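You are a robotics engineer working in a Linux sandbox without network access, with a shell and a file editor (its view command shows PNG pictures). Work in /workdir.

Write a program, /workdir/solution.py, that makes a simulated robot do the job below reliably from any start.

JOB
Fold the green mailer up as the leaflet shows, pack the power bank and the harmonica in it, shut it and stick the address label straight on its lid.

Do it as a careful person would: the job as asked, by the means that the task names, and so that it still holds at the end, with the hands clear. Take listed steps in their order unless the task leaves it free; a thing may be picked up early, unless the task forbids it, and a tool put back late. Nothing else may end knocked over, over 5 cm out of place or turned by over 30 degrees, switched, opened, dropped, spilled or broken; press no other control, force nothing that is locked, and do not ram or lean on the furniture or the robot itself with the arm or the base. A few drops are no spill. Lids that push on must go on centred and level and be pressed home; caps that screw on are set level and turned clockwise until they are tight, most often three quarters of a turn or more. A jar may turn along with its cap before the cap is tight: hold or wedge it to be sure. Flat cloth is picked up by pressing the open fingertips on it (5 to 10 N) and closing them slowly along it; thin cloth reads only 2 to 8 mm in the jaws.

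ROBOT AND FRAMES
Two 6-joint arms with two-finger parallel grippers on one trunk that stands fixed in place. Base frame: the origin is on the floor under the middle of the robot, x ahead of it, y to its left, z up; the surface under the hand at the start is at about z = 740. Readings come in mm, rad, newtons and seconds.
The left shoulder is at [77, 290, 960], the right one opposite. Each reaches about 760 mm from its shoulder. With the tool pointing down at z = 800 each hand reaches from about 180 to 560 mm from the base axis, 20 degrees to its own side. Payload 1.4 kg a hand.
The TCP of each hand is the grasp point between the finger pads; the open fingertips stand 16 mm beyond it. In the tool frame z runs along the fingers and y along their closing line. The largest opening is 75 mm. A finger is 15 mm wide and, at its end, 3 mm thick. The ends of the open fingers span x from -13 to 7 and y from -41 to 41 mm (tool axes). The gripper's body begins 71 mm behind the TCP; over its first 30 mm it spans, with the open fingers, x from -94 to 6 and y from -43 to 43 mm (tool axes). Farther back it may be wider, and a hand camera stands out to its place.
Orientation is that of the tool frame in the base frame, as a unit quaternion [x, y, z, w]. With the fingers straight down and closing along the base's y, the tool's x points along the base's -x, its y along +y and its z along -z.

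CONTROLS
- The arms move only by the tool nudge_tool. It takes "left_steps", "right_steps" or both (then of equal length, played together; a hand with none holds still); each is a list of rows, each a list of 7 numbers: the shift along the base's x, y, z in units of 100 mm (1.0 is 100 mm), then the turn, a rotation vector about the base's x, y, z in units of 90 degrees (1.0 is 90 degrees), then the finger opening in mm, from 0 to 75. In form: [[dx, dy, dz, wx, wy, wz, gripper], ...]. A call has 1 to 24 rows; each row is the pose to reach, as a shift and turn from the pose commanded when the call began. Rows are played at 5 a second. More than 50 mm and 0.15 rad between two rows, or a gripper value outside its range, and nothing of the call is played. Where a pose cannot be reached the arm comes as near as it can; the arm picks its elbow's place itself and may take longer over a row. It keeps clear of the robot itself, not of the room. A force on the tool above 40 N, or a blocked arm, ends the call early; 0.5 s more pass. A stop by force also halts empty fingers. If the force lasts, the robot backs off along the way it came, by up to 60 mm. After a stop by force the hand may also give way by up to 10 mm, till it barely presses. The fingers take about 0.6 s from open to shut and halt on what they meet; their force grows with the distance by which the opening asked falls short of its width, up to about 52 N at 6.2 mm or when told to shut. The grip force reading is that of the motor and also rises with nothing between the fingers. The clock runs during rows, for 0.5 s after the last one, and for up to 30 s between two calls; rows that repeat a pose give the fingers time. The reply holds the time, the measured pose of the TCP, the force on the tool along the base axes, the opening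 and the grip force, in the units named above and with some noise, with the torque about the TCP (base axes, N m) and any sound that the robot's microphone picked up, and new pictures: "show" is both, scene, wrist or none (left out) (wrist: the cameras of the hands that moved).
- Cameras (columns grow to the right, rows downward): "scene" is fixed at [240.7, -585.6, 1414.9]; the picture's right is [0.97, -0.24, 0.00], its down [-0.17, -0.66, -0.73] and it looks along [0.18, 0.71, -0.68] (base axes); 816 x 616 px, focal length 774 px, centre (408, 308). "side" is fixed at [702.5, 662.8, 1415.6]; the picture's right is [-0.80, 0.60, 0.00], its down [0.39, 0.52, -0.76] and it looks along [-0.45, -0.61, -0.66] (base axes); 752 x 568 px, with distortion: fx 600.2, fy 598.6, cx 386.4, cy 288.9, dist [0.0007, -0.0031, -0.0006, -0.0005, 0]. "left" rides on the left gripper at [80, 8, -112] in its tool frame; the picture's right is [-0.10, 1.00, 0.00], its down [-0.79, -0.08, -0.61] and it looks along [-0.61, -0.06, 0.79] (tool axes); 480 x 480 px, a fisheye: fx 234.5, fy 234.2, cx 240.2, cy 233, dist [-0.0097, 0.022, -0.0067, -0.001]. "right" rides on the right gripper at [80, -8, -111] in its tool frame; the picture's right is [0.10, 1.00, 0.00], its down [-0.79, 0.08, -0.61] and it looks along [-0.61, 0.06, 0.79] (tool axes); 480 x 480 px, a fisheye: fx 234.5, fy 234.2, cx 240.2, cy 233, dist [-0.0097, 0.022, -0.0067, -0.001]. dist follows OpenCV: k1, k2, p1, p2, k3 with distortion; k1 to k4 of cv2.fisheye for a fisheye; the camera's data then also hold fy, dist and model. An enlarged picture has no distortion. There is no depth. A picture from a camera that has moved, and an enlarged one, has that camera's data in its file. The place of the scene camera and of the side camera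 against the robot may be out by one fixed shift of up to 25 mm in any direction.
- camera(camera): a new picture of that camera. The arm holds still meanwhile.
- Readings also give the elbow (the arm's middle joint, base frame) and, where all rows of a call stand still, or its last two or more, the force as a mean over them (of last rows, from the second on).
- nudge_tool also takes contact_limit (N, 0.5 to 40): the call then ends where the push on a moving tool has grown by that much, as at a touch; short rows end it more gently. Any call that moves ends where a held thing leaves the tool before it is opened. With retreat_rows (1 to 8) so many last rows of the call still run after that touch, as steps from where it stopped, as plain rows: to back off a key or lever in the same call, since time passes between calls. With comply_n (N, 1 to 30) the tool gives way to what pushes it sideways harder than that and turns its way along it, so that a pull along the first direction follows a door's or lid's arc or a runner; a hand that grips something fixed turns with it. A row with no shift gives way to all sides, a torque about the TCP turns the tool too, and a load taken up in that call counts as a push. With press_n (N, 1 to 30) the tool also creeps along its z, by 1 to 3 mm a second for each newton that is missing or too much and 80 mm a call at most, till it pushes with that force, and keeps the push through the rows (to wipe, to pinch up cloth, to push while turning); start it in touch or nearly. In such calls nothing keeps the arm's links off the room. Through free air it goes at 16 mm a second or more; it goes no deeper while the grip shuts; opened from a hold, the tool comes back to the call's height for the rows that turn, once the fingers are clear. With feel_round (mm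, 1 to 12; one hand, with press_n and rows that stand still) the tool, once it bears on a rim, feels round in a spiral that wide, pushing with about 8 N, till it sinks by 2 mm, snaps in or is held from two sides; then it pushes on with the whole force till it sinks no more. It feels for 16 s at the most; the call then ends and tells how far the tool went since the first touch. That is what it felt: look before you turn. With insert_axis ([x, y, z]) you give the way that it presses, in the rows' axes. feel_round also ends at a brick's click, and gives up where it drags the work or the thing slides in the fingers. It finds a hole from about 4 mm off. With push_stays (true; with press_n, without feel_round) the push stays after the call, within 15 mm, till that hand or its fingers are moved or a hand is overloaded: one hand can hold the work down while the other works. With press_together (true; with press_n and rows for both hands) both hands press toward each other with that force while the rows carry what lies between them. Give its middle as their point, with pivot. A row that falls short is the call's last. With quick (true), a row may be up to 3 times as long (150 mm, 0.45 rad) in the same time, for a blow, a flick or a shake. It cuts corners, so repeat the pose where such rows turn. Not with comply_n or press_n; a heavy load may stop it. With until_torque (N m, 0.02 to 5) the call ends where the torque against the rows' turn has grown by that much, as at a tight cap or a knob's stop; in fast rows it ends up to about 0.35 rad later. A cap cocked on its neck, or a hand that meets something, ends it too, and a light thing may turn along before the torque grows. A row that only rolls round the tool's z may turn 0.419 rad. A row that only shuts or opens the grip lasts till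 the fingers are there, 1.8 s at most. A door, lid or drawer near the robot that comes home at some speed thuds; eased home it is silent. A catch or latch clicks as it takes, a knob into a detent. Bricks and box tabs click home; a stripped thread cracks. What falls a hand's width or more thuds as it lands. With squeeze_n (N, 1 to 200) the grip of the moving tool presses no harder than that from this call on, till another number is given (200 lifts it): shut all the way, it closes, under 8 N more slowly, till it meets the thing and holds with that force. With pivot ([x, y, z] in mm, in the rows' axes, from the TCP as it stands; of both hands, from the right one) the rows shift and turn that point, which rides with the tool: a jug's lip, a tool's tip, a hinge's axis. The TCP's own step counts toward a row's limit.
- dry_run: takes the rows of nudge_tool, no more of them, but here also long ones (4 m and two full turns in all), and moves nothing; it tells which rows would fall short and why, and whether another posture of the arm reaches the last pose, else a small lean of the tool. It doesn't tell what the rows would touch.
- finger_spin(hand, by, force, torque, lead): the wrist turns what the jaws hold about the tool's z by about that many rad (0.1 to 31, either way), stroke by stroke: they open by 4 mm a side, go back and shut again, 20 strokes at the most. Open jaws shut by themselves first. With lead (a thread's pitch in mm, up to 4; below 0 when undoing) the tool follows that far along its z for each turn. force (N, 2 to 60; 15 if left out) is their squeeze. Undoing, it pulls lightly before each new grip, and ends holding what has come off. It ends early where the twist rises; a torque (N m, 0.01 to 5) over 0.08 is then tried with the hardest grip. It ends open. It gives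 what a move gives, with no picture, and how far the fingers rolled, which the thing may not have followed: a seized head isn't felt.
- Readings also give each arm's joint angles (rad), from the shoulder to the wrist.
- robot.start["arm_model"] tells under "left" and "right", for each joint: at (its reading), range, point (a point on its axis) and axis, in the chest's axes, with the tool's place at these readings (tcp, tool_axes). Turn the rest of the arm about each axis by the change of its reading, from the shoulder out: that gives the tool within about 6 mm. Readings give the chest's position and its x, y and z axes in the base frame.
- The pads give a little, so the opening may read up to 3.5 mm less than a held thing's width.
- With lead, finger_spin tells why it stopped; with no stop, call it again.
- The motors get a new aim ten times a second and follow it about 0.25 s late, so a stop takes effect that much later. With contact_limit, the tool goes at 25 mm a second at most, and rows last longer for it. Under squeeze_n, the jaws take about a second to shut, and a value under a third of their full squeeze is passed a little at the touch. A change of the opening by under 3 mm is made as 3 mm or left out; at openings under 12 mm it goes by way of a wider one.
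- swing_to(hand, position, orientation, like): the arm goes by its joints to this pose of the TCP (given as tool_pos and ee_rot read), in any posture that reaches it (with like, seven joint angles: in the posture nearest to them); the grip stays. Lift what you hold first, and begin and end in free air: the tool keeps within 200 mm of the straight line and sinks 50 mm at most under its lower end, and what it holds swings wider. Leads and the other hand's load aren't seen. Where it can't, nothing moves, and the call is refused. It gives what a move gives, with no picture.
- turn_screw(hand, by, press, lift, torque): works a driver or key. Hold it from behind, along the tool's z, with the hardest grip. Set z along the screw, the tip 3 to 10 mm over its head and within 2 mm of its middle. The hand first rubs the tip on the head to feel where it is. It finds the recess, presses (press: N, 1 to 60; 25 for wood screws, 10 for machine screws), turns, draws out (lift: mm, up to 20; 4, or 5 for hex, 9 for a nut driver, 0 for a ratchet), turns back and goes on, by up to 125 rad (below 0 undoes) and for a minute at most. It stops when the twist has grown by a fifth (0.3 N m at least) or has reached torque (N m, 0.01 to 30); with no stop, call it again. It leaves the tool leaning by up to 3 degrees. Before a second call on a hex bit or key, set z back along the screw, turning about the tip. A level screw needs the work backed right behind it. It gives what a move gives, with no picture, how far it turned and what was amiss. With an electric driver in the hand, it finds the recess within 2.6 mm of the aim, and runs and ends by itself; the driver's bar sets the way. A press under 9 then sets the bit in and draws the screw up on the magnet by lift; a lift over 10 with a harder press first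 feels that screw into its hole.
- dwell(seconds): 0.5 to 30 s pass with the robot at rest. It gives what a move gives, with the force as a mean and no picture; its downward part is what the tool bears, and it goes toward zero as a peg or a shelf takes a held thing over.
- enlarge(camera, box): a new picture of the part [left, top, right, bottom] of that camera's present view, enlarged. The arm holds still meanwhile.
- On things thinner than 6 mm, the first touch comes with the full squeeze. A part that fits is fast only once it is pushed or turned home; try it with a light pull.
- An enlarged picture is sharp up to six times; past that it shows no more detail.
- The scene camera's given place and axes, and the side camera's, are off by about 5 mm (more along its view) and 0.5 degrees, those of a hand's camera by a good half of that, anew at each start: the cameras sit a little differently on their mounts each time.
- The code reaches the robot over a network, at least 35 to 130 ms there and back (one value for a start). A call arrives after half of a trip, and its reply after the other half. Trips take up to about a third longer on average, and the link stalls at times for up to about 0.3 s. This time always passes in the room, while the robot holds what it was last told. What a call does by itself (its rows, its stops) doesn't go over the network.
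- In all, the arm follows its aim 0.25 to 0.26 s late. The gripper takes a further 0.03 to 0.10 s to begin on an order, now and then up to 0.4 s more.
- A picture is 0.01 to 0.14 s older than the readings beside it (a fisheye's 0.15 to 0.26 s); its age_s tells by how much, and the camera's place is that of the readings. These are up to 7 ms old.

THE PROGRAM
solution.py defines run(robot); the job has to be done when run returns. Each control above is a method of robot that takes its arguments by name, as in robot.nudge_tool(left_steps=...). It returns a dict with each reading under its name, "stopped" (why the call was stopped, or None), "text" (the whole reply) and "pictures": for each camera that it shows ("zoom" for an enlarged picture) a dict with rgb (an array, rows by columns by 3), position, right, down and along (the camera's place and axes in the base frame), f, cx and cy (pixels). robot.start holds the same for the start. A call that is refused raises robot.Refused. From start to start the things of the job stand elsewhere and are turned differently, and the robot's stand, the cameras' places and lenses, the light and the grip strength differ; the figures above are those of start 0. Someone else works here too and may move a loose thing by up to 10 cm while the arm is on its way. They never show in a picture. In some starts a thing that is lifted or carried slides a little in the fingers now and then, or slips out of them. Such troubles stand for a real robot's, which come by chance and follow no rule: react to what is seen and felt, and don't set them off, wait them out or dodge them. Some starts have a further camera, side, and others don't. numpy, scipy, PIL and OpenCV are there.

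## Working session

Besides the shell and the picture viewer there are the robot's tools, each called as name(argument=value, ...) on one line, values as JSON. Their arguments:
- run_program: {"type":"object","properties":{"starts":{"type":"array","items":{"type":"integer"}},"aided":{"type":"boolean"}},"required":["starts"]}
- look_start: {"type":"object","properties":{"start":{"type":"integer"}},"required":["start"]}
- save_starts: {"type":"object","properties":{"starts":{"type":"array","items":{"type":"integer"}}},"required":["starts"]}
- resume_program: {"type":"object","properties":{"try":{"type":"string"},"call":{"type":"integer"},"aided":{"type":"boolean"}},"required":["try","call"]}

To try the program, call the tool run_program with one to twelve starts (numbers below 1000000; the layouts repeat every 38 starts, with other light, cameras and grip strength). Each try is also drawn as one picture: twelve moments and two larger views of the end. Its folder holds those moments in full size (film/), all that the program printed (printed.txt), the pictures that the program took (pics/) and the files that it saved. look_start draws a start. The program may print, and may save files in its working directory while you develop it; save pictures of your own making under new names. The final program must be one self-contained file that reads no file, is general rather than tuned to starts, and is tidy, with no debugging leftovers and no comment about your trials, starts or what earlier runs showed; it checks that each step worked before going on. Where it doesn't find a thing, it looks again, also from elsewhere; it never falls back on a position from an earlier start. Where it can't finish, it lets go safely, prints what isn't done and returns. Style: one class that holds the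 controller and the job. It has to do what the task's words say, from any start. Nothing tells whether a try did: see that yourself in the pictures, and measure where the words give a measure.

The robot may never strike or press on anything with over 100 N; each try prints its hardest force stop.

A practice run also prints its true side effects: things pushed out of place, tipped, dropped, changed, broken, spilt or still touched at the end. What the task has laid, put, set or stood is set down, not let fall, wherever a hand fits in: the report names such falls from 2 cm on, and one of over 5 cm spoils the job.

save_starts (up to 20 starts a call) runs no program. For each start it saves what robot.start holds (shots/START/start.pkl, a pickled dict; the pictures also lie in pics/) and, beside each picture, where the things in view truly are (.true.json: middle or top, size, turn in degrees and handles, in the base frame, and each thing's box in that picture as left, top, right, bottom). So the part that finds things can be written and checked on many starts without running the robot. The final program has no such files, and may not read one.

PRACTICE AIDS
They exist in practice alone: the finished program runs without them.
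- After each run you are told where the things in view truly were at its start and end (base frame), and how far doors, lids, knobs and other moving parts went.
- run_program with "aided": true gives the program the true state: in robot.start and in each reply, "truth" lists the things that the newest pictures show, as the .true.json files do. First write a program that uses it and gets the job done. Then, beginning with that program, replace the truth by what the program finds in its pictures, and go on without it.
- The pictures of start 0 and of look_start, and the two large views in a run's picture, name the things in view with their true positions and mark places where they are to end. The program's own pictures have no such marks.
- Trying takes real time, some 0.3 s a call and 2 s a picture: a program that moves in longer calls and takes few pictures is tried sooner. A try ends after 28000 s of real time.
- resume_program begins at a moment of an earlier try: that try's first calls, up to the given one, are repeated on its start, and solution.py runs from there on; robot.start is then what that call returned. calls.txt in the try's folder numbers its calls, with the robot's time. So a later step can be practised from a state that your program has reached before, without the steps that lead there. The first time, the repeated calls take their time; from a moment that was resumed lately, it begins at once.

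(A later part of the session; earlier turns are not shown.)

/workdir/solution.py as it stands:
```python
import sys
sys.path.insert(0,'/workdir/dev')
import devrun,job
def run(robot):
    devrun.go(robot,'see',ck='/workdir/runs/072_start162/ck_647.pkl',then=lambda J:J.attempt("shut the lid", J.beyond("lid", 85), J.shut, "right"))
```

```bash
cd /workdir/dev; cat build.py; cat > wrap.py <<'E'
"""wraps long lines without changing the syntax tree"""
import ast,io,tokenize,textwrap,re
W=120
def breaks(src):
    """line -> list of (col, depth, bracket col, priority)"""
    out={};stack=[];prev=None;infs=0
    for t in tokenize.generate_tokens(io.StringIO(src).readline):
        name=tokenize.tok_name[t.type]
        if not infs and prev is not None and prev.end[0]==t.start[0] and t.type not in(tokenize.NL,tokenize.NEWLINE,tokenize.COMMENT) and t.start[1]>prev.end[1]:
            pr=None
            if t.string=='for' and stack:pr=0
            elif prev.string==',':pr=1
            elif t.string in('if','else') :pr=0.7
            elif t.string in('or','and'):pr=1.2
            elif t.string in('+','-','|','&') and (prev.type!=tokenize.OP or prev.string in ')]}') and prev.string not in('if','else','in','and','or','return'):pr=2
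            elif t.string in('*','/','@') and (prev.type!=tokenize.OP or prev.string in ')]}'):pr=3
            if pr is not None and not(stack and stack[-1][1]):out.setdefault(t.start[0],[]).append((t.start[1],len(stack),stack[-1][0] if stack else None,pr))
        if name=='FSTRING_START':infs+=1
        if name=='FSTRING_END':infs-=1
        if not infs and t.type==tokenize.OP:
            if t.string in'([{':stack.append([t.end[1],False])
            elif t.string in')]}':stack.pop()
        if not infs and stack:
            if t.string=='for':stack[-1][1]=True
            if t.string=='in':stack[-1][1]=False
        prev=t
    return out
def wrap(src):
    want=ast.dump(ast.parse(src));stuck=set()
    while True:
        L=src.split('\n');n=next((i for i,l in enumerate(L) if len(l)>W and l not in stuck),None)
        if n is None:break
        l=L[n];ind=len(l)-len(l.lstrip());opts=[]
        if l.lstrip().startswith('"""') or l.lstrip().startswith('#'):stuck.add(l);continue
        m=re.match(r'\s*(return |[^=()]*(\[[^\]]*\])*[^=()]*? [-+|]?= )',l)
        for col,depth,at,pr in breaks(src).get(n+1,[]):
            a,b=l[:col].rstrip(),l[col:]
            if depth==0:
                if not m or col<=m.end():continue
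                a,b,at=a[:m.end()]+'('+a[m.end():],b+')',m.end()+1;depth=1.3
            second=' '*at+b
            if len(a)>W:continue
            trial='\n'.join(L[:n]+[a,second]+L[n+1:])
            opts.append((depth*2+pr*.55+(len(second)>W)*6+abs(len(a)-W+12)/45+(len(b)<14)*1.2,trial))
        for _,trial in sorted(opts):
            try:
                if ast.dump(ast.parse(trial))==want:src=trial;break
            except SyntaxError:pass
        else:stuck.add(l)
    return src,stuck
E
python - <<'E'
from wrap import *
s,st=wrap(open('final.py').read());open('/tmp/w.py','w').write(s);print(len(s.split('\n')));print(*st,sep='\n')
E
diff final.py /tmp/w.py | grep "^>" | cut -c2- | awk 'NR%1==0' | sed -n 1,70p
```

```text
"""Merges core.py and job.py into one self-contained file without the traces; usage: build.py [out]"""
import ast,sys,re,builtins
def strip(t):
    L=t.split('\n');drop=set()
    for n in ast.walk(ast.parse(t)):
        if isinstance(n,ast.Expr) and isinstance(n.value,ast.Call) and getattr(n.value.func,'attr','')=='trace':drop|=set(range(n.lineno-1,n.end_lineno))
        if isinstance(n,ast.FunctionDef) and n.name=='trace':drop|=set(range(n.lineno-1,n.end_lineno+1))
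    return '\n'.join(l for k,l in enumerate(L) if k not in drop)
c,j=(strip(open(f'/workdir/dev/{n}.py').read()) for n in('core','job'))
head,body=j.split('class Job(MailerJob):\n')
head=head.replace('from core import *\nimport contextlib\n\n','')
k=head.index('\n\ndef ');consts,funcs=head[:k],head[k:]
c=c.replace('import functools\n','import contextlib\nimport functools\n')
c=c.replace('\n\ndef mirrored(','\n'+consts+'\n\ndef mirrored(',1).replace('\n\nclass MailerJob:',funcs+'class MailerJob:',1)
t=c.rstrip('\n')+'\n'+body.rstrip('\n')+'\n\n\ndef run(robot):\n    MailerJob(robot).run()\n'
tree=ast.parse(t)
# unused names
loads={n.id for n in ast.walk(tree) if isinstance(n,ast.Name) and isinstance(n.ctx,ast.Load)};attrs={n.attr for n in ast.walk(tree) if isinstance(n,ast.Attribute) and isinstance(n.ctx,ast.Load)}
for n in tree.body:
    names=[n.name] if isinstance(n,(ast.FunctionDef,ast.ClassDef)) else [x.id for x in ast.walk(n) if isinstance(x,ast.Name) and isinstance(x.ctx,ast.Store)]
    for x in names:
        if x not in loads and x!='run':print('unused global',x)
for f in ast.walk(tree):
    if isinstance(f,ast.ClassDef):
        for m in f.body:
            if isinstance(m,ast.FunctionDef) and m.name not in attrs and m.name!='__init__':print('unused method',m.name)
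    if isinstance(f,ast.FunctionDef):
        st={n.id for n in ast.walk(f) if isinstance(n,ast.Name) and isinstance(n.ctx,ast.Store)}|{a.arg for a in f.args.args}|{h.name for h in ast.walk(f) if isinstance(h,ast.ExceptHandler) and h.name}
        ld={n.id for n in ast.walk(f) if isinstance(n,ast.Name) and isinstance(n.ctx,ast.Load)}
        for x in st-ld-{'_','self'}:print('unused local',f.name,x)
    if isinstance(f,ast.Attribute) and isinstance(f.ctx,ast.Store) and f.attr not in attrs:print('unused attribute',f.attr)
bound={n.id for n in ast.walk(tree) if isinstance(n,ast.Name) and isinstance(n.ctx,ast.Store)}|{n.name for n in ast.walk(tree) if isinstance(n,(ast.FunctionDef,ast.ClassDef,ast.ExceptHandler))}|{n.arg for n in ast.walk(tree) if isinstance(n,ast.arg)}|{(n.asname or n.name) for n in ast.walk(tree) if isinstance(n,ast.alias)}
print('undefined',loads-bound-set(dir(builtins)),'trace' in t,'lines',t.count('\n'),'longest',max(map(len,t.split('\n'))),'over120',sum(len(l)>120 for l in t.split('\n')))
open(sys.argv[1] if len(sys.argv)>1 else '/workdir/dev/final.py','w').write(t)
2211
        """One hand steers the tuck flap in while the other bears on the lid near its hinge, then presses the lid home."""
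        """Fits a thing's outline to a picture. Returns its place and how high it seems to stand, or None if it is not there."""
        """Looks for a thing from one place after another, and in the end makes do with the best that all pictures show."""
    """For rays (3 x n) from an eye: one over the distance to the nearest of some panels, and whether a cut edge is hit."""
        """Even steps from the hand's last goal through the given poses. In a wide turn the hand turns as its joints lead it."""
# The room that each stage needs when the right hand does it: left, right, near, far and lowest height, in the mailer's frame.
        """Joint angles within limits for a fingertip pose, and how far they miss it. The lean gives way to keep the elbow bent."""
        """Pulls a thing toward the robot with the open fingers if it is too far out to be taken, and tells whether it was."""
        """The best place for the mailer in a stage that a hand does, its cost, and the cells that the stage takes up."""
     points = ((outline[..., 0] + 1j * outline[..., 1]) * np.exp(1j * DEG * place[..., 2:]) + place[..., :1]
               + 1j * place[..., 1:2])
     best, radius = (-1,
                     None), int(max(np.linalg.norm(np.vstack(layer[1]), axis=1).max() for layer in layers) / CELL) + 2
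             filled, left_out = (drawn([laid(outline, (0, 0, yaw)) for outline in part], -radius * CELL,
                                       (2 * radius + 1,) * 2)
             scores.append(cv2.filter2D(np.float32(evidence), -1, pattern / pattern.sum(),
                                        borderType=cv2.BORDER_CONSTANT))
     balls += [(x, y, -depth, 10) for x in np.linspace(-85, -4, 6) for y in np.linspace(-wide, wide, 7)
               for depth in (81, 95)]
     nearest, edge = ((np.zeros(rays.shape[1], np.float32), np.zeros(rays.shape[1], bool)) if behind is None
                      else map(np.copy, behind))
             q, miss = min((q, miss), self.solve(hand, target, np.r_[q[0], 0.3, 1.9, 0, 1.57, 0], limits),
                           key=lambda found: found[1])
         return [(self.foot(hand, self.state) @ frame([-40, 0, 700]), np.array([214, 900, 206.0])),
                 *self.obstacles.values()]
             pose = frame(pose[:3, 3], turn(unit(lever) * min(-gaps[k] / np.linalg.norm(lever), 1.5 * DEG))
                          @ pose[:3, :3])
                 result.append({hand: (last[hand] + share * (row[hand][0] - last[hand]), *row[hand][1:])
                                for hand in row})
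                 stops[:0] = [frame(blend(last, pose, s)[:3, 3], self.chain(hand, first + s * way)[0][:3, :3])
                              for s in (0.25, 0.5, 0.75)]
                 count = max(np.linalg.norm(stop[:3, 3] - last[:3, 3]) / step,
                             angle_between(last, stop) / min(0.12, step / 100), 1)
                 result += [(blend(last, stop, s), opening, push)
                            for s in np.linspace(0, 1, int(np.ceil(count)) + 1)[1:]]
         own, other = hand_balls(round(self.grip[hand])), self.arm_balls(OTHER[hand], self.joints[OTHER[hand]],
                                                                         self.grip[OTHER[hand]])
             for pixel, size in zip(project(picture, local),
                                    (balls[:, 3] + 6) / np.linalg.norm(local, axis=1) * picture["f"]):
         good &= sample(np.float32(view["masked"]),
                        found + 3 * normal) * (sample(view["light"], found + 3 * normal) < 70) == 0
                 slopes = np.hstack([np.einsum("ni,nis->ns", pull, self.point_slopes(frames, points, owners)),
                                     by_camera])
         camera, (red, green, blue) = self.camera_pose(view,
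                                                       self.state), cv2.split(cv2.GaussianBlur(np.float32(view["rgb"]),
                                                                                               (0, 0), 0.7))
         bright, warm = (cv2.morphologyEx(image, cv2.MORPH_TOPHAT, disc(3))
                         for image in (red, np.log((red + 6) / (green + 6))))
         ridge = np.maximum((bright - 6) / 25 * (red > 0.9 * blue),
                            np.minimum(warm / 0.22 - 0.5, bright / 6 - 0.3) * (red > 0.72 * blue))
         edge = cv2.GaussianBlur(cv2.dilate(np.clip(ridge, 0, 1) * (cv2.blur(view["card"], (7, 7)) > 0.3), disc(1)),
                                 (0, 0), 0.7)
         return camera[:3, 3], np.float32(rays), weight * face[chosen], weight * (3 * edge
                                                                                  + 0.3 * np.maximum(face, 0))[chosen]
             return self.agreement(lines, state) - (20 if held
                                                    else 3) * np.linalg.norm((state - expected)[BOX_AT] * [1, 1, 2])
         trusts = {name: WORKED if abs(expected[k] - before[k]) > 2 else UNTOUCHED for name, k in FOLD_AT.items()
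                   if name.split()[0] in sides}
         self.state = max(map(fitted, [climbed, expected] if abs(climbed - expected).max() > 5 else [climbed]),
                          key=worth)
         return {"table": lambda: within(pale, -1.5, 0.5, 0.2) * within(tint, -0.12, 0.1, 0.03)
                 * within(light, 0.4, 9, 0.15),
                 "edge": lambda: cv2.dilate(within(np.hypot(*np.gradient(np.log(light + 0.1))), 0.075, 9, 0.06),
                                            disc(3)),
                 "steel": lambda: np.maximum(within(pale, 0.55, 2.4, 0.25), within(light, -9, 0.45, 0.15) * (pale < 2.4))
                 * plain,
         layers = [(evidence, [inner], []), (-evidence, [self.outline(name, 28)], [self.outline(name, 12)]),
                   (-evidence, ends, [])]
         image = {"power bank": 0.4 * np.clip(pale, 0, 3), "harmonica": 0.8 * np.clip(pale, -0.25, 1.5)
                  + np.clip(2 * light, 2.2, 4) * 0.7,
             slopes = np.c_[ways, (middles[:, 0] * ways[:, 1] - middles[:, 1] * ways[:, 0]) * DEG,
                            beyond / (eye[2] - top)]
             flat = ((ways * [a, b])[:, None, None] + across[:, None, None] * np.linspace(0, 1, 8)[:, None, None]
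                     + ways[:, None, None] * offsets[:, None])
             heights = np.where((beyond < 0) & (name == "power bank"), foot, top)[:, None, None,
                                                                                  None] + 0 * flat[..., :1]
             step = np.linalg.lstsq(np.vstack([slopes[good], (0, 0, 0, stiff)]), np.r_[found[good], -stiff * rise],
                                    rcond=None)[0]
         self.play({hand: self.track(hand, [pose], 3, push=-2 * UP)
```

```bash
cd /workdir; ls; ls dev | head -100; cat dev/build.py; cat dev/wrap.py | head -150
```

```text
dev
pics
runs
shots
solution.py
start0
view
__pycache__
build.py
c1.py
c2.py
c3.py
c4.py
c5.py
cam.py
core.py
core_v10.py
core_v11.py
core_v12.py
core_v8.py
core_v9.py
devrun.py
devtools.py
ed.py
final.py
final_071.py
fits005.pkl
fits007.pkl
flat.py
job.py
job_v10.py
job_v11.py
job_v12.py
job_v7.py
job_v8.py
job_v9.py
kin.py
l1.py
l2.py
l3.py
l4.py
lay.py
leaf.py
m1.py
m2.py
mock.py
mont.py
o1.py
o2.py
opt.py
p1.py
p2.py
p3.py
p4.py
pv.py
q1.py
q2.py
s1.py
s2.py
s3.py
s4.py
s5.py
s6.py
s7.py
s8.py
sm.sh
stub.py
summ.py
t1.py
t10.py
t11.py
t12.py
t13.py
t2.py
t20.py
t21.py
t3.py
t4.py
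t5.py
t6.py
t7.py
t8.py
t9.py
v1.py
v2.py
v3.py
v4.py
wrap.py
"""Merges core.py and job.py into one self-contained file without the traces; usage: build.py [out]"""
import ast,sys,re,builtins
def strip(t):
    L=t.split('\n');drop=set()
    for n in ast.walk(ast.parse(t)):
        if isinstance(n,ast.Expr) and isinstance(n.value,ast.Call) and getattr(n.value.func,'attr','')=='trace':drop|=set(range(n.lineno-1,n.end_lineno))
        if isinstance(n,ast.FunctionDef) and n.name=='trace':drop|=set(range(n.lineno-1,n.end_lineno+1))
    return '\n'.join(l for k,l in enumerate(L) if k not in drop)
c,j=(strip(open(f'/workdir/dev/{n}.py').read()) for n in('core','job'))
head,body=j.split('class Job(MailerJob):\n')
head=head.replace('from core import *\nimport contextlib\n\n','')
k=head.index('\n\ndef ');consts,funcs=head[:k],head[k:]
c=c.replace('import functools\n','import contextlib\nimport functools\n')
c=c.replace('\n\ndef mirrored(','\n'+consts+'\n\ndef mirrored(',1).replace('\n\nclass MailerJob:',funcs+'class MailerJob:',1)
t=c.rstrip('\n')+'\n'+body.rstrip('\n')+'\n\n\ndef run(robot):\n    MailerJob(robot).run()\n'
tree=ast.parse(t)
# unused names
loads={n.id for n in ast.walk(tree) if isinstance(n,ast.Name) and isinstance(n.ctx,ast.Load)};attrs={n.attr for n in ast.walk(tree) if isinstance(n,ast.Attribute) and isinstance(n.ctx,ast.Load)}
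for n in tree.body:
    names=[n.name] if isinstance(n,(ast.FunctionDef,ast.ClassDef)) else [x.id for x in ast.walk(n) if isinstance(x,ast.Name) and isinstance(x.ctx,ast.Store)]
    for x in names:
        if x not in loads and x!='run':print('unused global',x)
for f in ast.walk(tree):
    if isinstance(f,ast.ClassDef):
        for m in f.body:
            if isinstance(m,ast.FunctionDef) and m.name not in attrs and m.name!='__init__':print('unused method',m.name)
    if isinstance(f,ast.FunctionDef):
        st={n.id for n in ast.walk(f) if isinstance(n,ast.Name) and isinstance(n.ctx,ast.Store)}|{a.arg for a in f.args.args}|{h.name for h in ast.walk(f) if isinstance(h,ast.ExceptHandler) and h.name}
        ld={n.id for n in ast.walk(f) if isinstance(n,ast.Name) and isinstance(n.ctx,ast.Load)}
        for x in st-ld-{'_','self'}:print('unused local',f.name,x)
    if isinstance(f,ast.Attribute) and isinstance(f.ctx,ast.Store) and f.attr not in attrs:print('unused attribute',f.attr)
bound={n.id for n in ast.walk(tree) if isinstance(n,ast.Name) and isinstance(n.ctx,ast.Store)}|{n.name for n in ast.walk(tree) if isinstance(n,(ast.FunctionDef,ast.ClassDef,ast.ExceptHandler))}|{n.arg for n in ast.walk(tree) if isinstance(n,ast.arg)}|{(n.asname or n.name) for n in ast.walk(tree) if isinstance(n,ast.alias)}
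print('undefined',loads-bound-set(dir(builtins)),'trace' in t,'lines',t.count('\n'),'longest',max(map(len,t.split('\n'))),'over120',sum(len(l)>120 for l in t.split('\n')))
open(sys.argv[1] if len(sys.argv)>1 else '/workdir/dev/final.py','w').write(t)
"""wraps long lines without changing the syntax tree"""
import ast,io,tokenize,textwrap,re
W=120
def breaks(src):
    """line -> list of (col, depth, bracket col, priority)"""
    out={};stack=[];prev=None;infs=0
    for t in tokenize.generate_tokens(io.StringIO(src).readline):
        name=tokenize.tok_name[t.type]
        if not infs and prev is not None and prev.end[0]==t.start[0] and t.type not in(tokenize.NL,tokenize.NEWLINE,tokenize.COMMENT) and t.start[1]>prev.end[1]:
            pr=None
            if t.string=='for' and stack:pr=0
            elif prev.string==',':pr=1
            elif t.string in('if','else') :pr=0.7
            elif t.string in('or','and'):pr=1.2
            elif t.string in('+','-','|','&') and (prev.type!=tokenize.OP or prev.string in ')]}') and prev.string not in('if','else','in','and','or','return'):pr=2
            elif t.string in('*','/','@') and (prev.type!=tokenize.OP or prev.string in ')]}'):pr=3
            if pr is not None and not(stack and stack[-1][1]):out.setdefault(t.start[0],[]).append((t.start[1],len(stack),stack[-1][0] if stack else None,pr))
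        if name=='FSTRING_START':infs+=1
        if name=='FSTRING_END':infs-=1
        if not infs and t.type==tokenize.OP:
            if t.string in'([{':stack.append([t.end[1],False])
            elif t.string in')]}':stack.pop()
        if not infs and stack:
            if t.string=='for':stack[-1][1]=True
            if t.string=='in':stack[-1][1]=False
        prev=t
    return out
def wrap(src):
    want=ast.dump(ast.parse(src));stuck=set()
    while True:
        L=src.split('\n');n=next((i for i,l in enumerate(L) if len(l)>W and l not in stuck),None)
        if n is None:break
        l=L[n];ind=len(l)-len(l.lstrip());opts=[]
        if l.lstrip().startswith('"""') or l.lstrip().startswith('#'):stuck.add(l);continue
        m=re.match(r'\s*(return |[^=()]*(\[[^\]]*\])*[^=()]*? [-+|]?= )',l)
        for col,depth,at,pr in breaks(src).get(n+1,[]):
            a,b=l[:col].rstrip(),l[col:]
            if depth==0:
                if not m or col<=m.end():continue
                a,b,at=a[:m.end()]+'('+a[m.end():],b+')',m.end()+1;depth=1.3
            second=' '*at+b
            if len(a)>W:continue
            trial='\n'.join(L[:n]+[a,second]+L[n+1:])
            opts.append((depth*2+pr*.55+(len(second)>W)*6+abs(len(a)-W+12)/45+(len(b)<14)*1.2,trial))
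        for _,trial in sorted(opts):
            try:
                if ast.dump(ast.parse(trial))==want:src=trial;break
            except SyntaxError:pass
        else:stuck.add(l)
    return src,stuck
```

```bash
cd /workdir/dev; cp final.py ../solution.py; awk 'length>120{print FILENAME":"FNR": "$0}' core.py job.py | grep -v 'self.trace' | cut -c1-175 | head -130 | wc -l; python - <<'E'
import wrap
s=open('final.py').read()
print(sum(len(l)>120 for l in s.split('\n')),sum(len(l)>130 for l in s.split('\n')),sum(len(l)>140 for l in s.split('\n')))
for l in s.split('\n'):
    if len(l)>130:print(len(l),l)
E
```

```text
114
114 39 9
132     nearest, edge = (np.zeros(rays.shape[1], np.float32), np.zeros(rays.shape[1], bool)) if behind is None else map(np.copy, behind)
131         """Joint angles within limits for a fingertip pose, and how far they miss it. The lean gives way to keep the elbow bent."""
133             q, miss = min((q, miss), self.solve(hand, target, np.r_[q[0], 0.3, 1.9, 0, 1.57, 0], limits), key=lambda found: found[1])
137                 stops[:0] = [frame(blend(last, pose, s)[:3, 3], self.chain(hand, first + s * way)[0][:3, :3]) for s in (0.25, 0.5, 0.75)]
131                 count = max(np.linalg.norm(stop[:3, 3] - last[:3, 3]) / step, angle_between(last, stop) / min(0.12, step / 100), 1)
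134         own, other = hand_balls(round(self.grip[hand])), self.arm_balls(OTHER[hand], self.joints[OTHER[hand]], self.grip[OTHER[hand]])
138         camera, (red, green, blue) = self.camera_pose(view, self.state), cv2.split(cv2.GaussianBlur(np.float32(view["rgb"]), (0, 0), 0.7))
137         ridge = np.maximum((bright - 6) / 25 * (red > 0.9 * blue), np.minimum(warm / 0.22 - 0.5, bright / 6 - 0.3) * (red > 0.72 * blue))
141         trusts = {name: WORKED if abs(expected[k] - before[k]) > 2 else UNTOUCHED for name, k in FOLD_AT.items() if name.split()[0] in sides}
138         image = {"power bank": 0.4 * np.clip(pale, 0, 3), "harmonica": 0.8 * np.clip(pale, -0.25, 1.5) + np.clip(2 * light, 2.2, 4) * 0.7,
152             flat = (ways * [a, b])[:, None, None] + across[:, None, None] * np.linspace(0, 1, 8)[:, None, None] + ways[:, None, None] * offsets[:, None]
143             for pose in ((340, 90, 930, 175, 0, 0), (380, 50, 890, 95, -25, 12), (390, 330, 900, 255, -25, -8), (300, 450, 910, 190, -5, -14)):
137         outline = rectangle(-60 - margin, 60 + margin, -20 - margin, 100 + margin) if name == "label" else self.outline(name, margin + 3)
132         taken = self.behind | drawn([self.footprint(other, 10 if other in ITEMS else 70) for other in self.places if other != name])
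131         return min((q - limits[:, 0]).min() / DEG - 1, (limits[:, 1] - q).min() / DEG - 1, q[2] / DEG - 50, gap) - max(miss - 1, 0)
136         places = np.stack(np.meshgrid(x + np.arange(-40, 81, 10), np.arange(-220, 181, 10), np.arange(-102, -77, 3)), -1).reshape(-1, 3)
134         cost = shortfall(places[:, 0], x, 16) + ((places[:, 0] - x) / 50) ** 2 + (places[:, 1] / 110) ** 2 + (places[:, 1] / 165) ** 8
136             centres = ends[0] + np.outer(shares, ends[1] - ends[0]) + np.outer(np.minimum(4 * np.minimum(shares, 1 - shares), 1), shift)
145         left, right = ((cost + shortfall(-np.linalg.norm(world - self.model[hand]["point"][0, :2], axis=-1), -500, 25)).max(0) for hand in HANDS)
142         cost += shortfall(np.linalg.norm(points[:, None] - points, axis=-1), 290, 130) + (((points[:, None] + points) / 300) ** 2).sum(-1) / 2
134             self.play({hand: [(pose, 0, pull - force * UP) for pose, pull in zip(poses[hand], pulls[hand])] for hand in HANDS}, False)
136                 poses[hand], pulls[hand] = poses[hand][-1:], [np.clip(pulls[hand][-1] + 0.15 * misses[hand], -0.6 * force, 0.6 * force)]
133                 self.move(hand, frame(UP * 60) @ self.goal[hand], self.upright(hand, [*self.goal[hand][:2, 3], TABLE + 170]), rest=2)
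138         return max((min(self.ease_of(hand, frame(UP * z) @ self.grasp(place + [0, 0, flip], lean), 72) for z in (0, 90)) - abs(lean) / 10,
137         self.move(hand, frame((length - reach - 15) * way) @ pose, frame((length - reach - 15) * way + UP * 110) @ pose, step=12, rest=2)
153                 pose = self.grasp([*self.places[name][:2], heading + wrapped(2 * (self.places[name][2] - heading)) / 2], lean, TABLE + min(self.rise, 0))
133             others = distance_from(drawn([self.footprint(other, 60 * (other == "label")) for other in self.places if other != name]))
147             cost = (shortfall(gap, 78, 5) + shortfall(self.table, 60, 8) + shortfall(others, 75, 8) + shortfall(distance_from(self.behind), 95, 10)
137                                if all(self.ease_of(hand, self.grasp(spot + [0, 0, flip], angle), 72) > 3 for angle in (lean, lean_now))),
134         rows = [(pose(x, -1), opening, self.toward(hand, [np.interp(x, [100, 125], [-6, -1]), 0, np.interp(x, [105, 135], [-2, -4])]))
136         self.move(hand, self.goal[hand], opening=np.clip(self.reply[f"{hand}_opening"] + 12, 30, 75), rest=2, free=False, squeeze_n=200)
131             return self.riding(name, self.at(hand, (99.9, 22, 28), -90, 0, -47), {"back": 90, name: 90}, {"back": wall, name: ear})
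147         pose = self.grasp([*laid(np.array([x, y]), self.state[BOX_AT]), self.state[58] - 90 - SIDE[hand] * (heading + 90)], lean, TABLE + CARD + 1)
131             return self.riding("tuck", self.at(hand, (55, 58.9, 204), 0, 25, 0), {"lid": 0, "tuck": 0}, {"lid": lid, "tuck": tuck})
137         self.move(hand, pose(slope + 4, slope + 5), pose(0.7 * slope, 0.5 * slope), pose(0.4 * slope, 0), pose(8, 0), step=3, free=False)
138         self.move(hand, frame(self.toward(hand, [0, -35, 6])) @ self.goal[hand], self.goal[hand] @ frame([0, 0, -80]), step=4, free=False)
134             self.attempt(f"flatten the {hand} wing", lambda: self.fold(f"{hand} wing") < 6, self.straighten_wing, hand, holder=holder)
141             self.attempt(f"latch the {hand} side", lambda: self.rolled(hand) and self.latched[hand] > 1, self.roll_side, hand, holder=holder)
135             self.attempt(f"fold the {hand} wing", self.beyond(f"{hand} wing", 76), self.fold_wing, hand, holder=(OTHER[hand], "front"))
```

```bash
cd /workdir/dev; python - <<'E'
import wrap,difflib
s=open('final.py').read()
t,st=wrap.wrap(s)
for l in st:print('STUCK',len(l),l)
a,b=s.split('\n'),t.split('\n')
import re
for tag,i1,i2,j1,j2 in difflib.SequenceMatcher(None,a,b,autojunk=False).get_opcodes():
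    if tag!='equal':
        for l in a[i1:i2]:
            if re.match(r'\s*[\w\[\]\.\(\)" ]+, [\w\[\]\.\(\)", ]+ = ',l) or ' &= ' in l:print('TUPLE',l)
E
```

```text
STUCK 123     """For rays (3 x n) from an eye: one over the distance to the nearest of some panels, and whether a cut edge is hit."""
STUCK 131         """Joint angles within limits for a fingertip pose, and how far they miss it. The lean gives way to keep the elbow bent."""
STUCK 123         """Looks for a thing from one place after another, and in the end makes do with the best that all pictures show."""
STUCK 122         """One hand steers the tuck flap in while the other bears on the lid near its hinge, then presses the lid home."""
STUCK 128         """Fits a thing's outline to a picture. Returns its place and how high it seems to stand, or None if it is not there."""
STUCK 126 # The room that each stage needs when the right hand does it: left, right, near, far and lowest height, in the mailer's frame.
STUCK 121         """The best place for the mailer in a stage that a hand does, its cost, and the cells that the stage takes up."""
STUCK 128         """Even steps from the hand's last goal through the given poses. In a wide turn the hand turns as its joints lead it."""
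STUCK 126         """Pulls a thing toward the robot with the open fingers if it is too far out to be taken, and tells whether it was."""
TUPLE     best, radius = (-1, None), int(max(np.linalg.norm(np.vstack(layer[1]), axis=1).max() for layer in layers) / CELL) + 2
TUPLE             filled, left_out = (drawn([laid(outline, (0, 0, yaw)) for outline in part], -radius * CELL, (2 * radius + 1,) * 2)
TUPLE     nearest, edge = (np.zeros(rays.shape[1], np.float32), np.zeros(rays.shape[1], bool)) if behind is None else map(np.copy, behind)
TUPLE             q, miss = min((q, miss), self.solve(hand, target, np.r_[q[0], 0.3, 1.9, 0, 1.57, 0], limits), key=lambda found: found[1])
TUPLE         own, other = hand_balls(round(self.grip[hand])), self.arm_balls(OTHER[hand], self.joints[OTHER[hand]], self.grip[OTHER[hand]])
TUPLE         good &= sample(np.float32(view["masked"]), found + 3 * normal) * (sample(view["light"], found + 3 * normal) < 70) == 0
TUPLE         camera, (red, green, blue) = self.camera_pose(view, self.state), cv2.split(cv2.GaussianBlur(np.float32(view["rgb"]), (0, 0), 0.7))
TUPLE         bright, warm = (cv2.morphologyEx(image, cv2.MORPH_TOPHAT, disc(3)) for image in (red, np.log((red + 6) / (green + 6))))
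TUPLE         room, items = distance_from(blocked) - distance_from(1 - blocked), distance_from(drawn(map(self.footprint, ITEMS)))
TUPLE         left, right = ((cost + shortfall(-np.linalg.norm(world - self.model[hand]["point"][0, :2], axis=-1), -500, 25)).max(0) for hand in HANDS)
TUPLE                 poses[hand], pulls[hand] = poses[hand][-1:], [np.clip(pulls[hand][-1] + 0.15 * misses[hand], -0.6 * force, 0.6 * force)]
TUPLE             x, y, z = self.local(hand, apply(frames[name], [np.interp(angle, [60, 120], [131, 124]) * SIDE[hand], 163, -off]))
```

```bash
cd /workdir/dev; cat ed.py; for p in 'best, radius = ' 'filled, left_out = ' 'nearest, edge = (np' 'q, miss = min((q' 'own, other = hand_balls' 'good &= sample' 'camera, (red, green, blue)' 'room, items = ' 'left, right = ((cost' 'poses\[hand\], pulls\[hand\] = poses' 'x, y, z = self.local(hand, apply(frames' 'image = {"power bank"' 'heights = ' 'The room that each stage'; do grep -n -A2 -B1 "$p" core.py job.py | cut -c1-190; echo; done; head -3 ../solution.py
```

```text
class F:
    def __init__(s,p):s.p='/workdir/dev/'+p;s.t=open(s.p).read()
    def r(s,a,b):
        assert s.t.count(a)==1,(s.t.count(a),a[:70]);s.t=s.t.replace(a,b);return s
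    def m(s,name,new):
        """replace a whole method"""
        import re
        a=s.t.index(f'    def {name}(');m=re.search(r'\n\n?(    def |    # ----|class |def )',s.t[a+8:]);b=a+8+m.start() if m else len(s.t)-1
        while True:
            m2=re.search(r'\n\n(    def |    # ----|\nclass |\ndef )',s.t[a+8:]);b=a+8+m2.start() if m2 else len(s.t)-1;break
        s.t=s.t[:a]+new.strip('\n')+s.t[b:];return s
    def w(s):open(s.p,'w').write(s.t)
core.py-212-    """The score and place at which a pattern fits best. Each layer is (map, outlines it fills, outlines left out)."""
core.py:213:    best, radius = (-1, None), int(max(np.linalg.norm(np.vstack(layer[1]), axis=1).max() for layer in layers) / CELL) + 2
core.py-214-    for yaw in yaws:
core.py-215-        scores = []

core.py-216-        for evidence, *outlines in layers:
core.py:217:            filled, left_out = (drawn([laid(outline, (0, 0, yaw)) for outline in part], -radius * CELL, (2 * radius + 1,) * 2)
core.py-218-                                for part in outlines)
core.py-219-            pattern = np.float32(filled > left_out)

core.py-284-    """For rays (3 x n) from an eye: one over the distance to the nearest of some panels, and whether a cut edge is hit."""
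core.py:285:    nearest, edge = (np.zeros(rays.shape[1], np.float32), np.zeros(rays.shape[1], bool)) if behind is None else map(np.copy, behind)
core.py-286-    for name in names:
core.py-287-        planes, cut = PRISMS[name]

core.py-410-        if miss > 5:
core.py:411:            q, miss = min((q, miss), self.solve(hand, target, np.r_[q[0], 0.3, 1.9, 0, 1.57, 0], limits), key=lambda found: found[1])
core.py-412-        return q - self.joint_errors(hand, q - errors, 0, self.state), miss
core.py-413-

core.py-592-                    warmth=np.log((red + 4) / (blue + 4)), tint=np.log((green + 4) / np.sqrt((red + 4) * (blue + 4))))
core.py:593:        own, other = hand_balls(round(self.grip[hand])), self.arm_balls(OTHER[hand], self.joints[OTHER[hand]], self.grip[OTHER[hand]])
core.py-594-        own, masked = own[own[:, 0] < 10], np.zeros(card.shape, np.uint8)
core.py-595-        for to_camera, balls in ((inverse(view["read"]) @ self.read_tool(hand) @ frame(TIP), own),

core.py-670-        good = (b > 8) & (b >= np.maximum(a, c)) & (sample(view["face"], found - 2.5 * normal) > 0.05)
core.py:671:        good &= sample(np.float32(view["masked"]), found + 3 * normal) * (sample(view["light"], found + 3 * normal) < 70) == 0
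core.py-672-        (within, _), (next_to, edge), (beyond, _) = (hits(pixel + step * normal) for step in (-0.2, 0.9, 3))
core.py-673-        good &= within * (np.linalg.norm(points - eye, axis=1) - 2) < 1

core.py-726-        """Rays through the pixels round the mailer, with what each tells for a green face and for a cut edge."""
core.py:727:        camera, (red, green, blue) = self.camera_pose(view, self.state), cv2.split(cv2.GaussianBlur(np.float32(view["rgb"]), (0, 0), 0.7))
core.py-728-        face = view["face"]
core.py-729-        bright, warm = (cv2.morphologyEx(image, cv2.MORPH_TOPHAT, disc(3)) for image in (red, np.log((red + 6) / (green + 6))))

job.py-366-        blocked = self.behind | drawn([self.footprint("label")])
job.py:367:        room, items = distance_from(blocked) - distance_from(1 - blocked), distance_from(drawn(map(self.footprint, ITEMS)))
job.py-368-        size = min((np.linalg.norm(ends[1] - ends[0]) + 4 * abs(spin)) / 250, 1) ** 2
job.py-369-        best = min((((x * size, y * size), angle, wait) for x in range(-120, 121, 30) for y in range(-180, 181, 30)

job.py-380-                + shortfall(on_map(np.minimum(*room), world), 85, 12))
job.py:381:        left, right = ((cost + shortfall(-np.linalg.norm(world - self.model[hand]["point"][0, :2], axis=-1), -500, 25)).max(0) for hand in HANDS)
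job.py-382-        cost = left[:, None] + right + shortfall((world[:, :, None, 1] - world[:, None, :, 1]).min(0), 170, 12)
job.py-383-        cost += shortfall(np.linalg.norm(points[:, None] - points, axis=-1), 290, 130) + (((points[:, None] + points) / 300) ** 2).sum(-1) / 2

job.py-402-            for hand in HANDS:
job.py:403:                poses[hand], pulls[hand] = poses[hand][-1:], [np.clip(pulls[hand][-1] + 0.15 * misses[hand], -0.6 * force, 0.6 * force)]
job.py-404-        self.play({hand: [(self.tip(hand), 0, -force * share * UP) for share in (1, 0.5, 0)]
job.py-405-                   + [(frame(UP * z) @ self.tip(hand), 0, None) for z in (5, 15)] for hand in HANDS}, False)

job.py-726-        x, y, off, *attitude = between(total, path)
job.py:727:        x, y, z = self.local(hand, apply(frames[names[2]], [x * SIDE[hand], y, -off]))
job.py-728-        opening = np.clip(np.interp(total, [200, 220], [118, 105]) - x, 0, 72)
job.py-729-        pose = self.at(hand, (x, y, max(z, 6)), *attitude)
--
job.py-885-            off, *attitude = between(angle, [(0, 5, 0, 50, 0), (70, 4, 0, 56, 0), (100, 2, 0, 60, 0), (150, 1.5, 0, 64, 0)])
job.py:886:            x, y, z = self.local(hand, apply(frames[name], [np.interp(angle, [60, 120], [131, 124]) * SIDE[hand], 163, -off]))
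job.py-887-            lid = self.local(hand, apply(frames["lid"], [0, 160, -1.5]))[1]
job.py-888-            opening = np.clip(lid + np.interp(angle, [105, 135], [12, 0]) - y, 0, 68)

core.py-880-        camera, (pale, light), rise = self.camera_pose(view, self.state), self.shades(view), 0.0
core.py:881:        image = {"power bank": 0.4 * np.clip(pale, 0, 3), "harmonica": 0.8 * np.clip(pale, -0.25, 1.5) + np.clip(2 * light, 2.2, 4) * 0.7,
core.py-882-                 "label": np.clip(light, 0, 1.4) + 0.8 * np.clip(pale, 0, 1)}[name]
core.py-883-        image = np.where(view["masked"] & (view["light"] < 80), np.nan, image)

core.py-893-            flat = (ways * [a, b])[:, None, None] + across[:, None, None] * np.linspace(0, 1, 8)[:, None, None] + ways[:, None, None] * offsets[:, None]
core.py:894:            heights = np.where((beyond < 0) & (name == "power bank"), foot, top)[:, None, None, None] + 0 * flat[..., :1]
core.py-895-            profiles = sample(image, project(view["lens"], apply(to_camera, np.concatenate([flat, heights], -1))))
core.py-896-            seen = np.isfinite(profiles).all(2, keepdims=True)

job.py-12-PIVOT = np.array([0.0, 46.0])
job.py:13:# The room that each stage needs when the right hand does it: left, right, near, far and lowest height, in the mailer's frame.
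job.py-14-ROOM = {
job.py-15-    "back": [(-226, 226, -60, 60, 0), (-156, 156, -118, 210, 0), (-90, 90, 210, 286, 0), (156, 275, 95, 225, 0),

"""Folds the green mailer, packs it, shuts it and labels it."""
import contextlib
import functools
```

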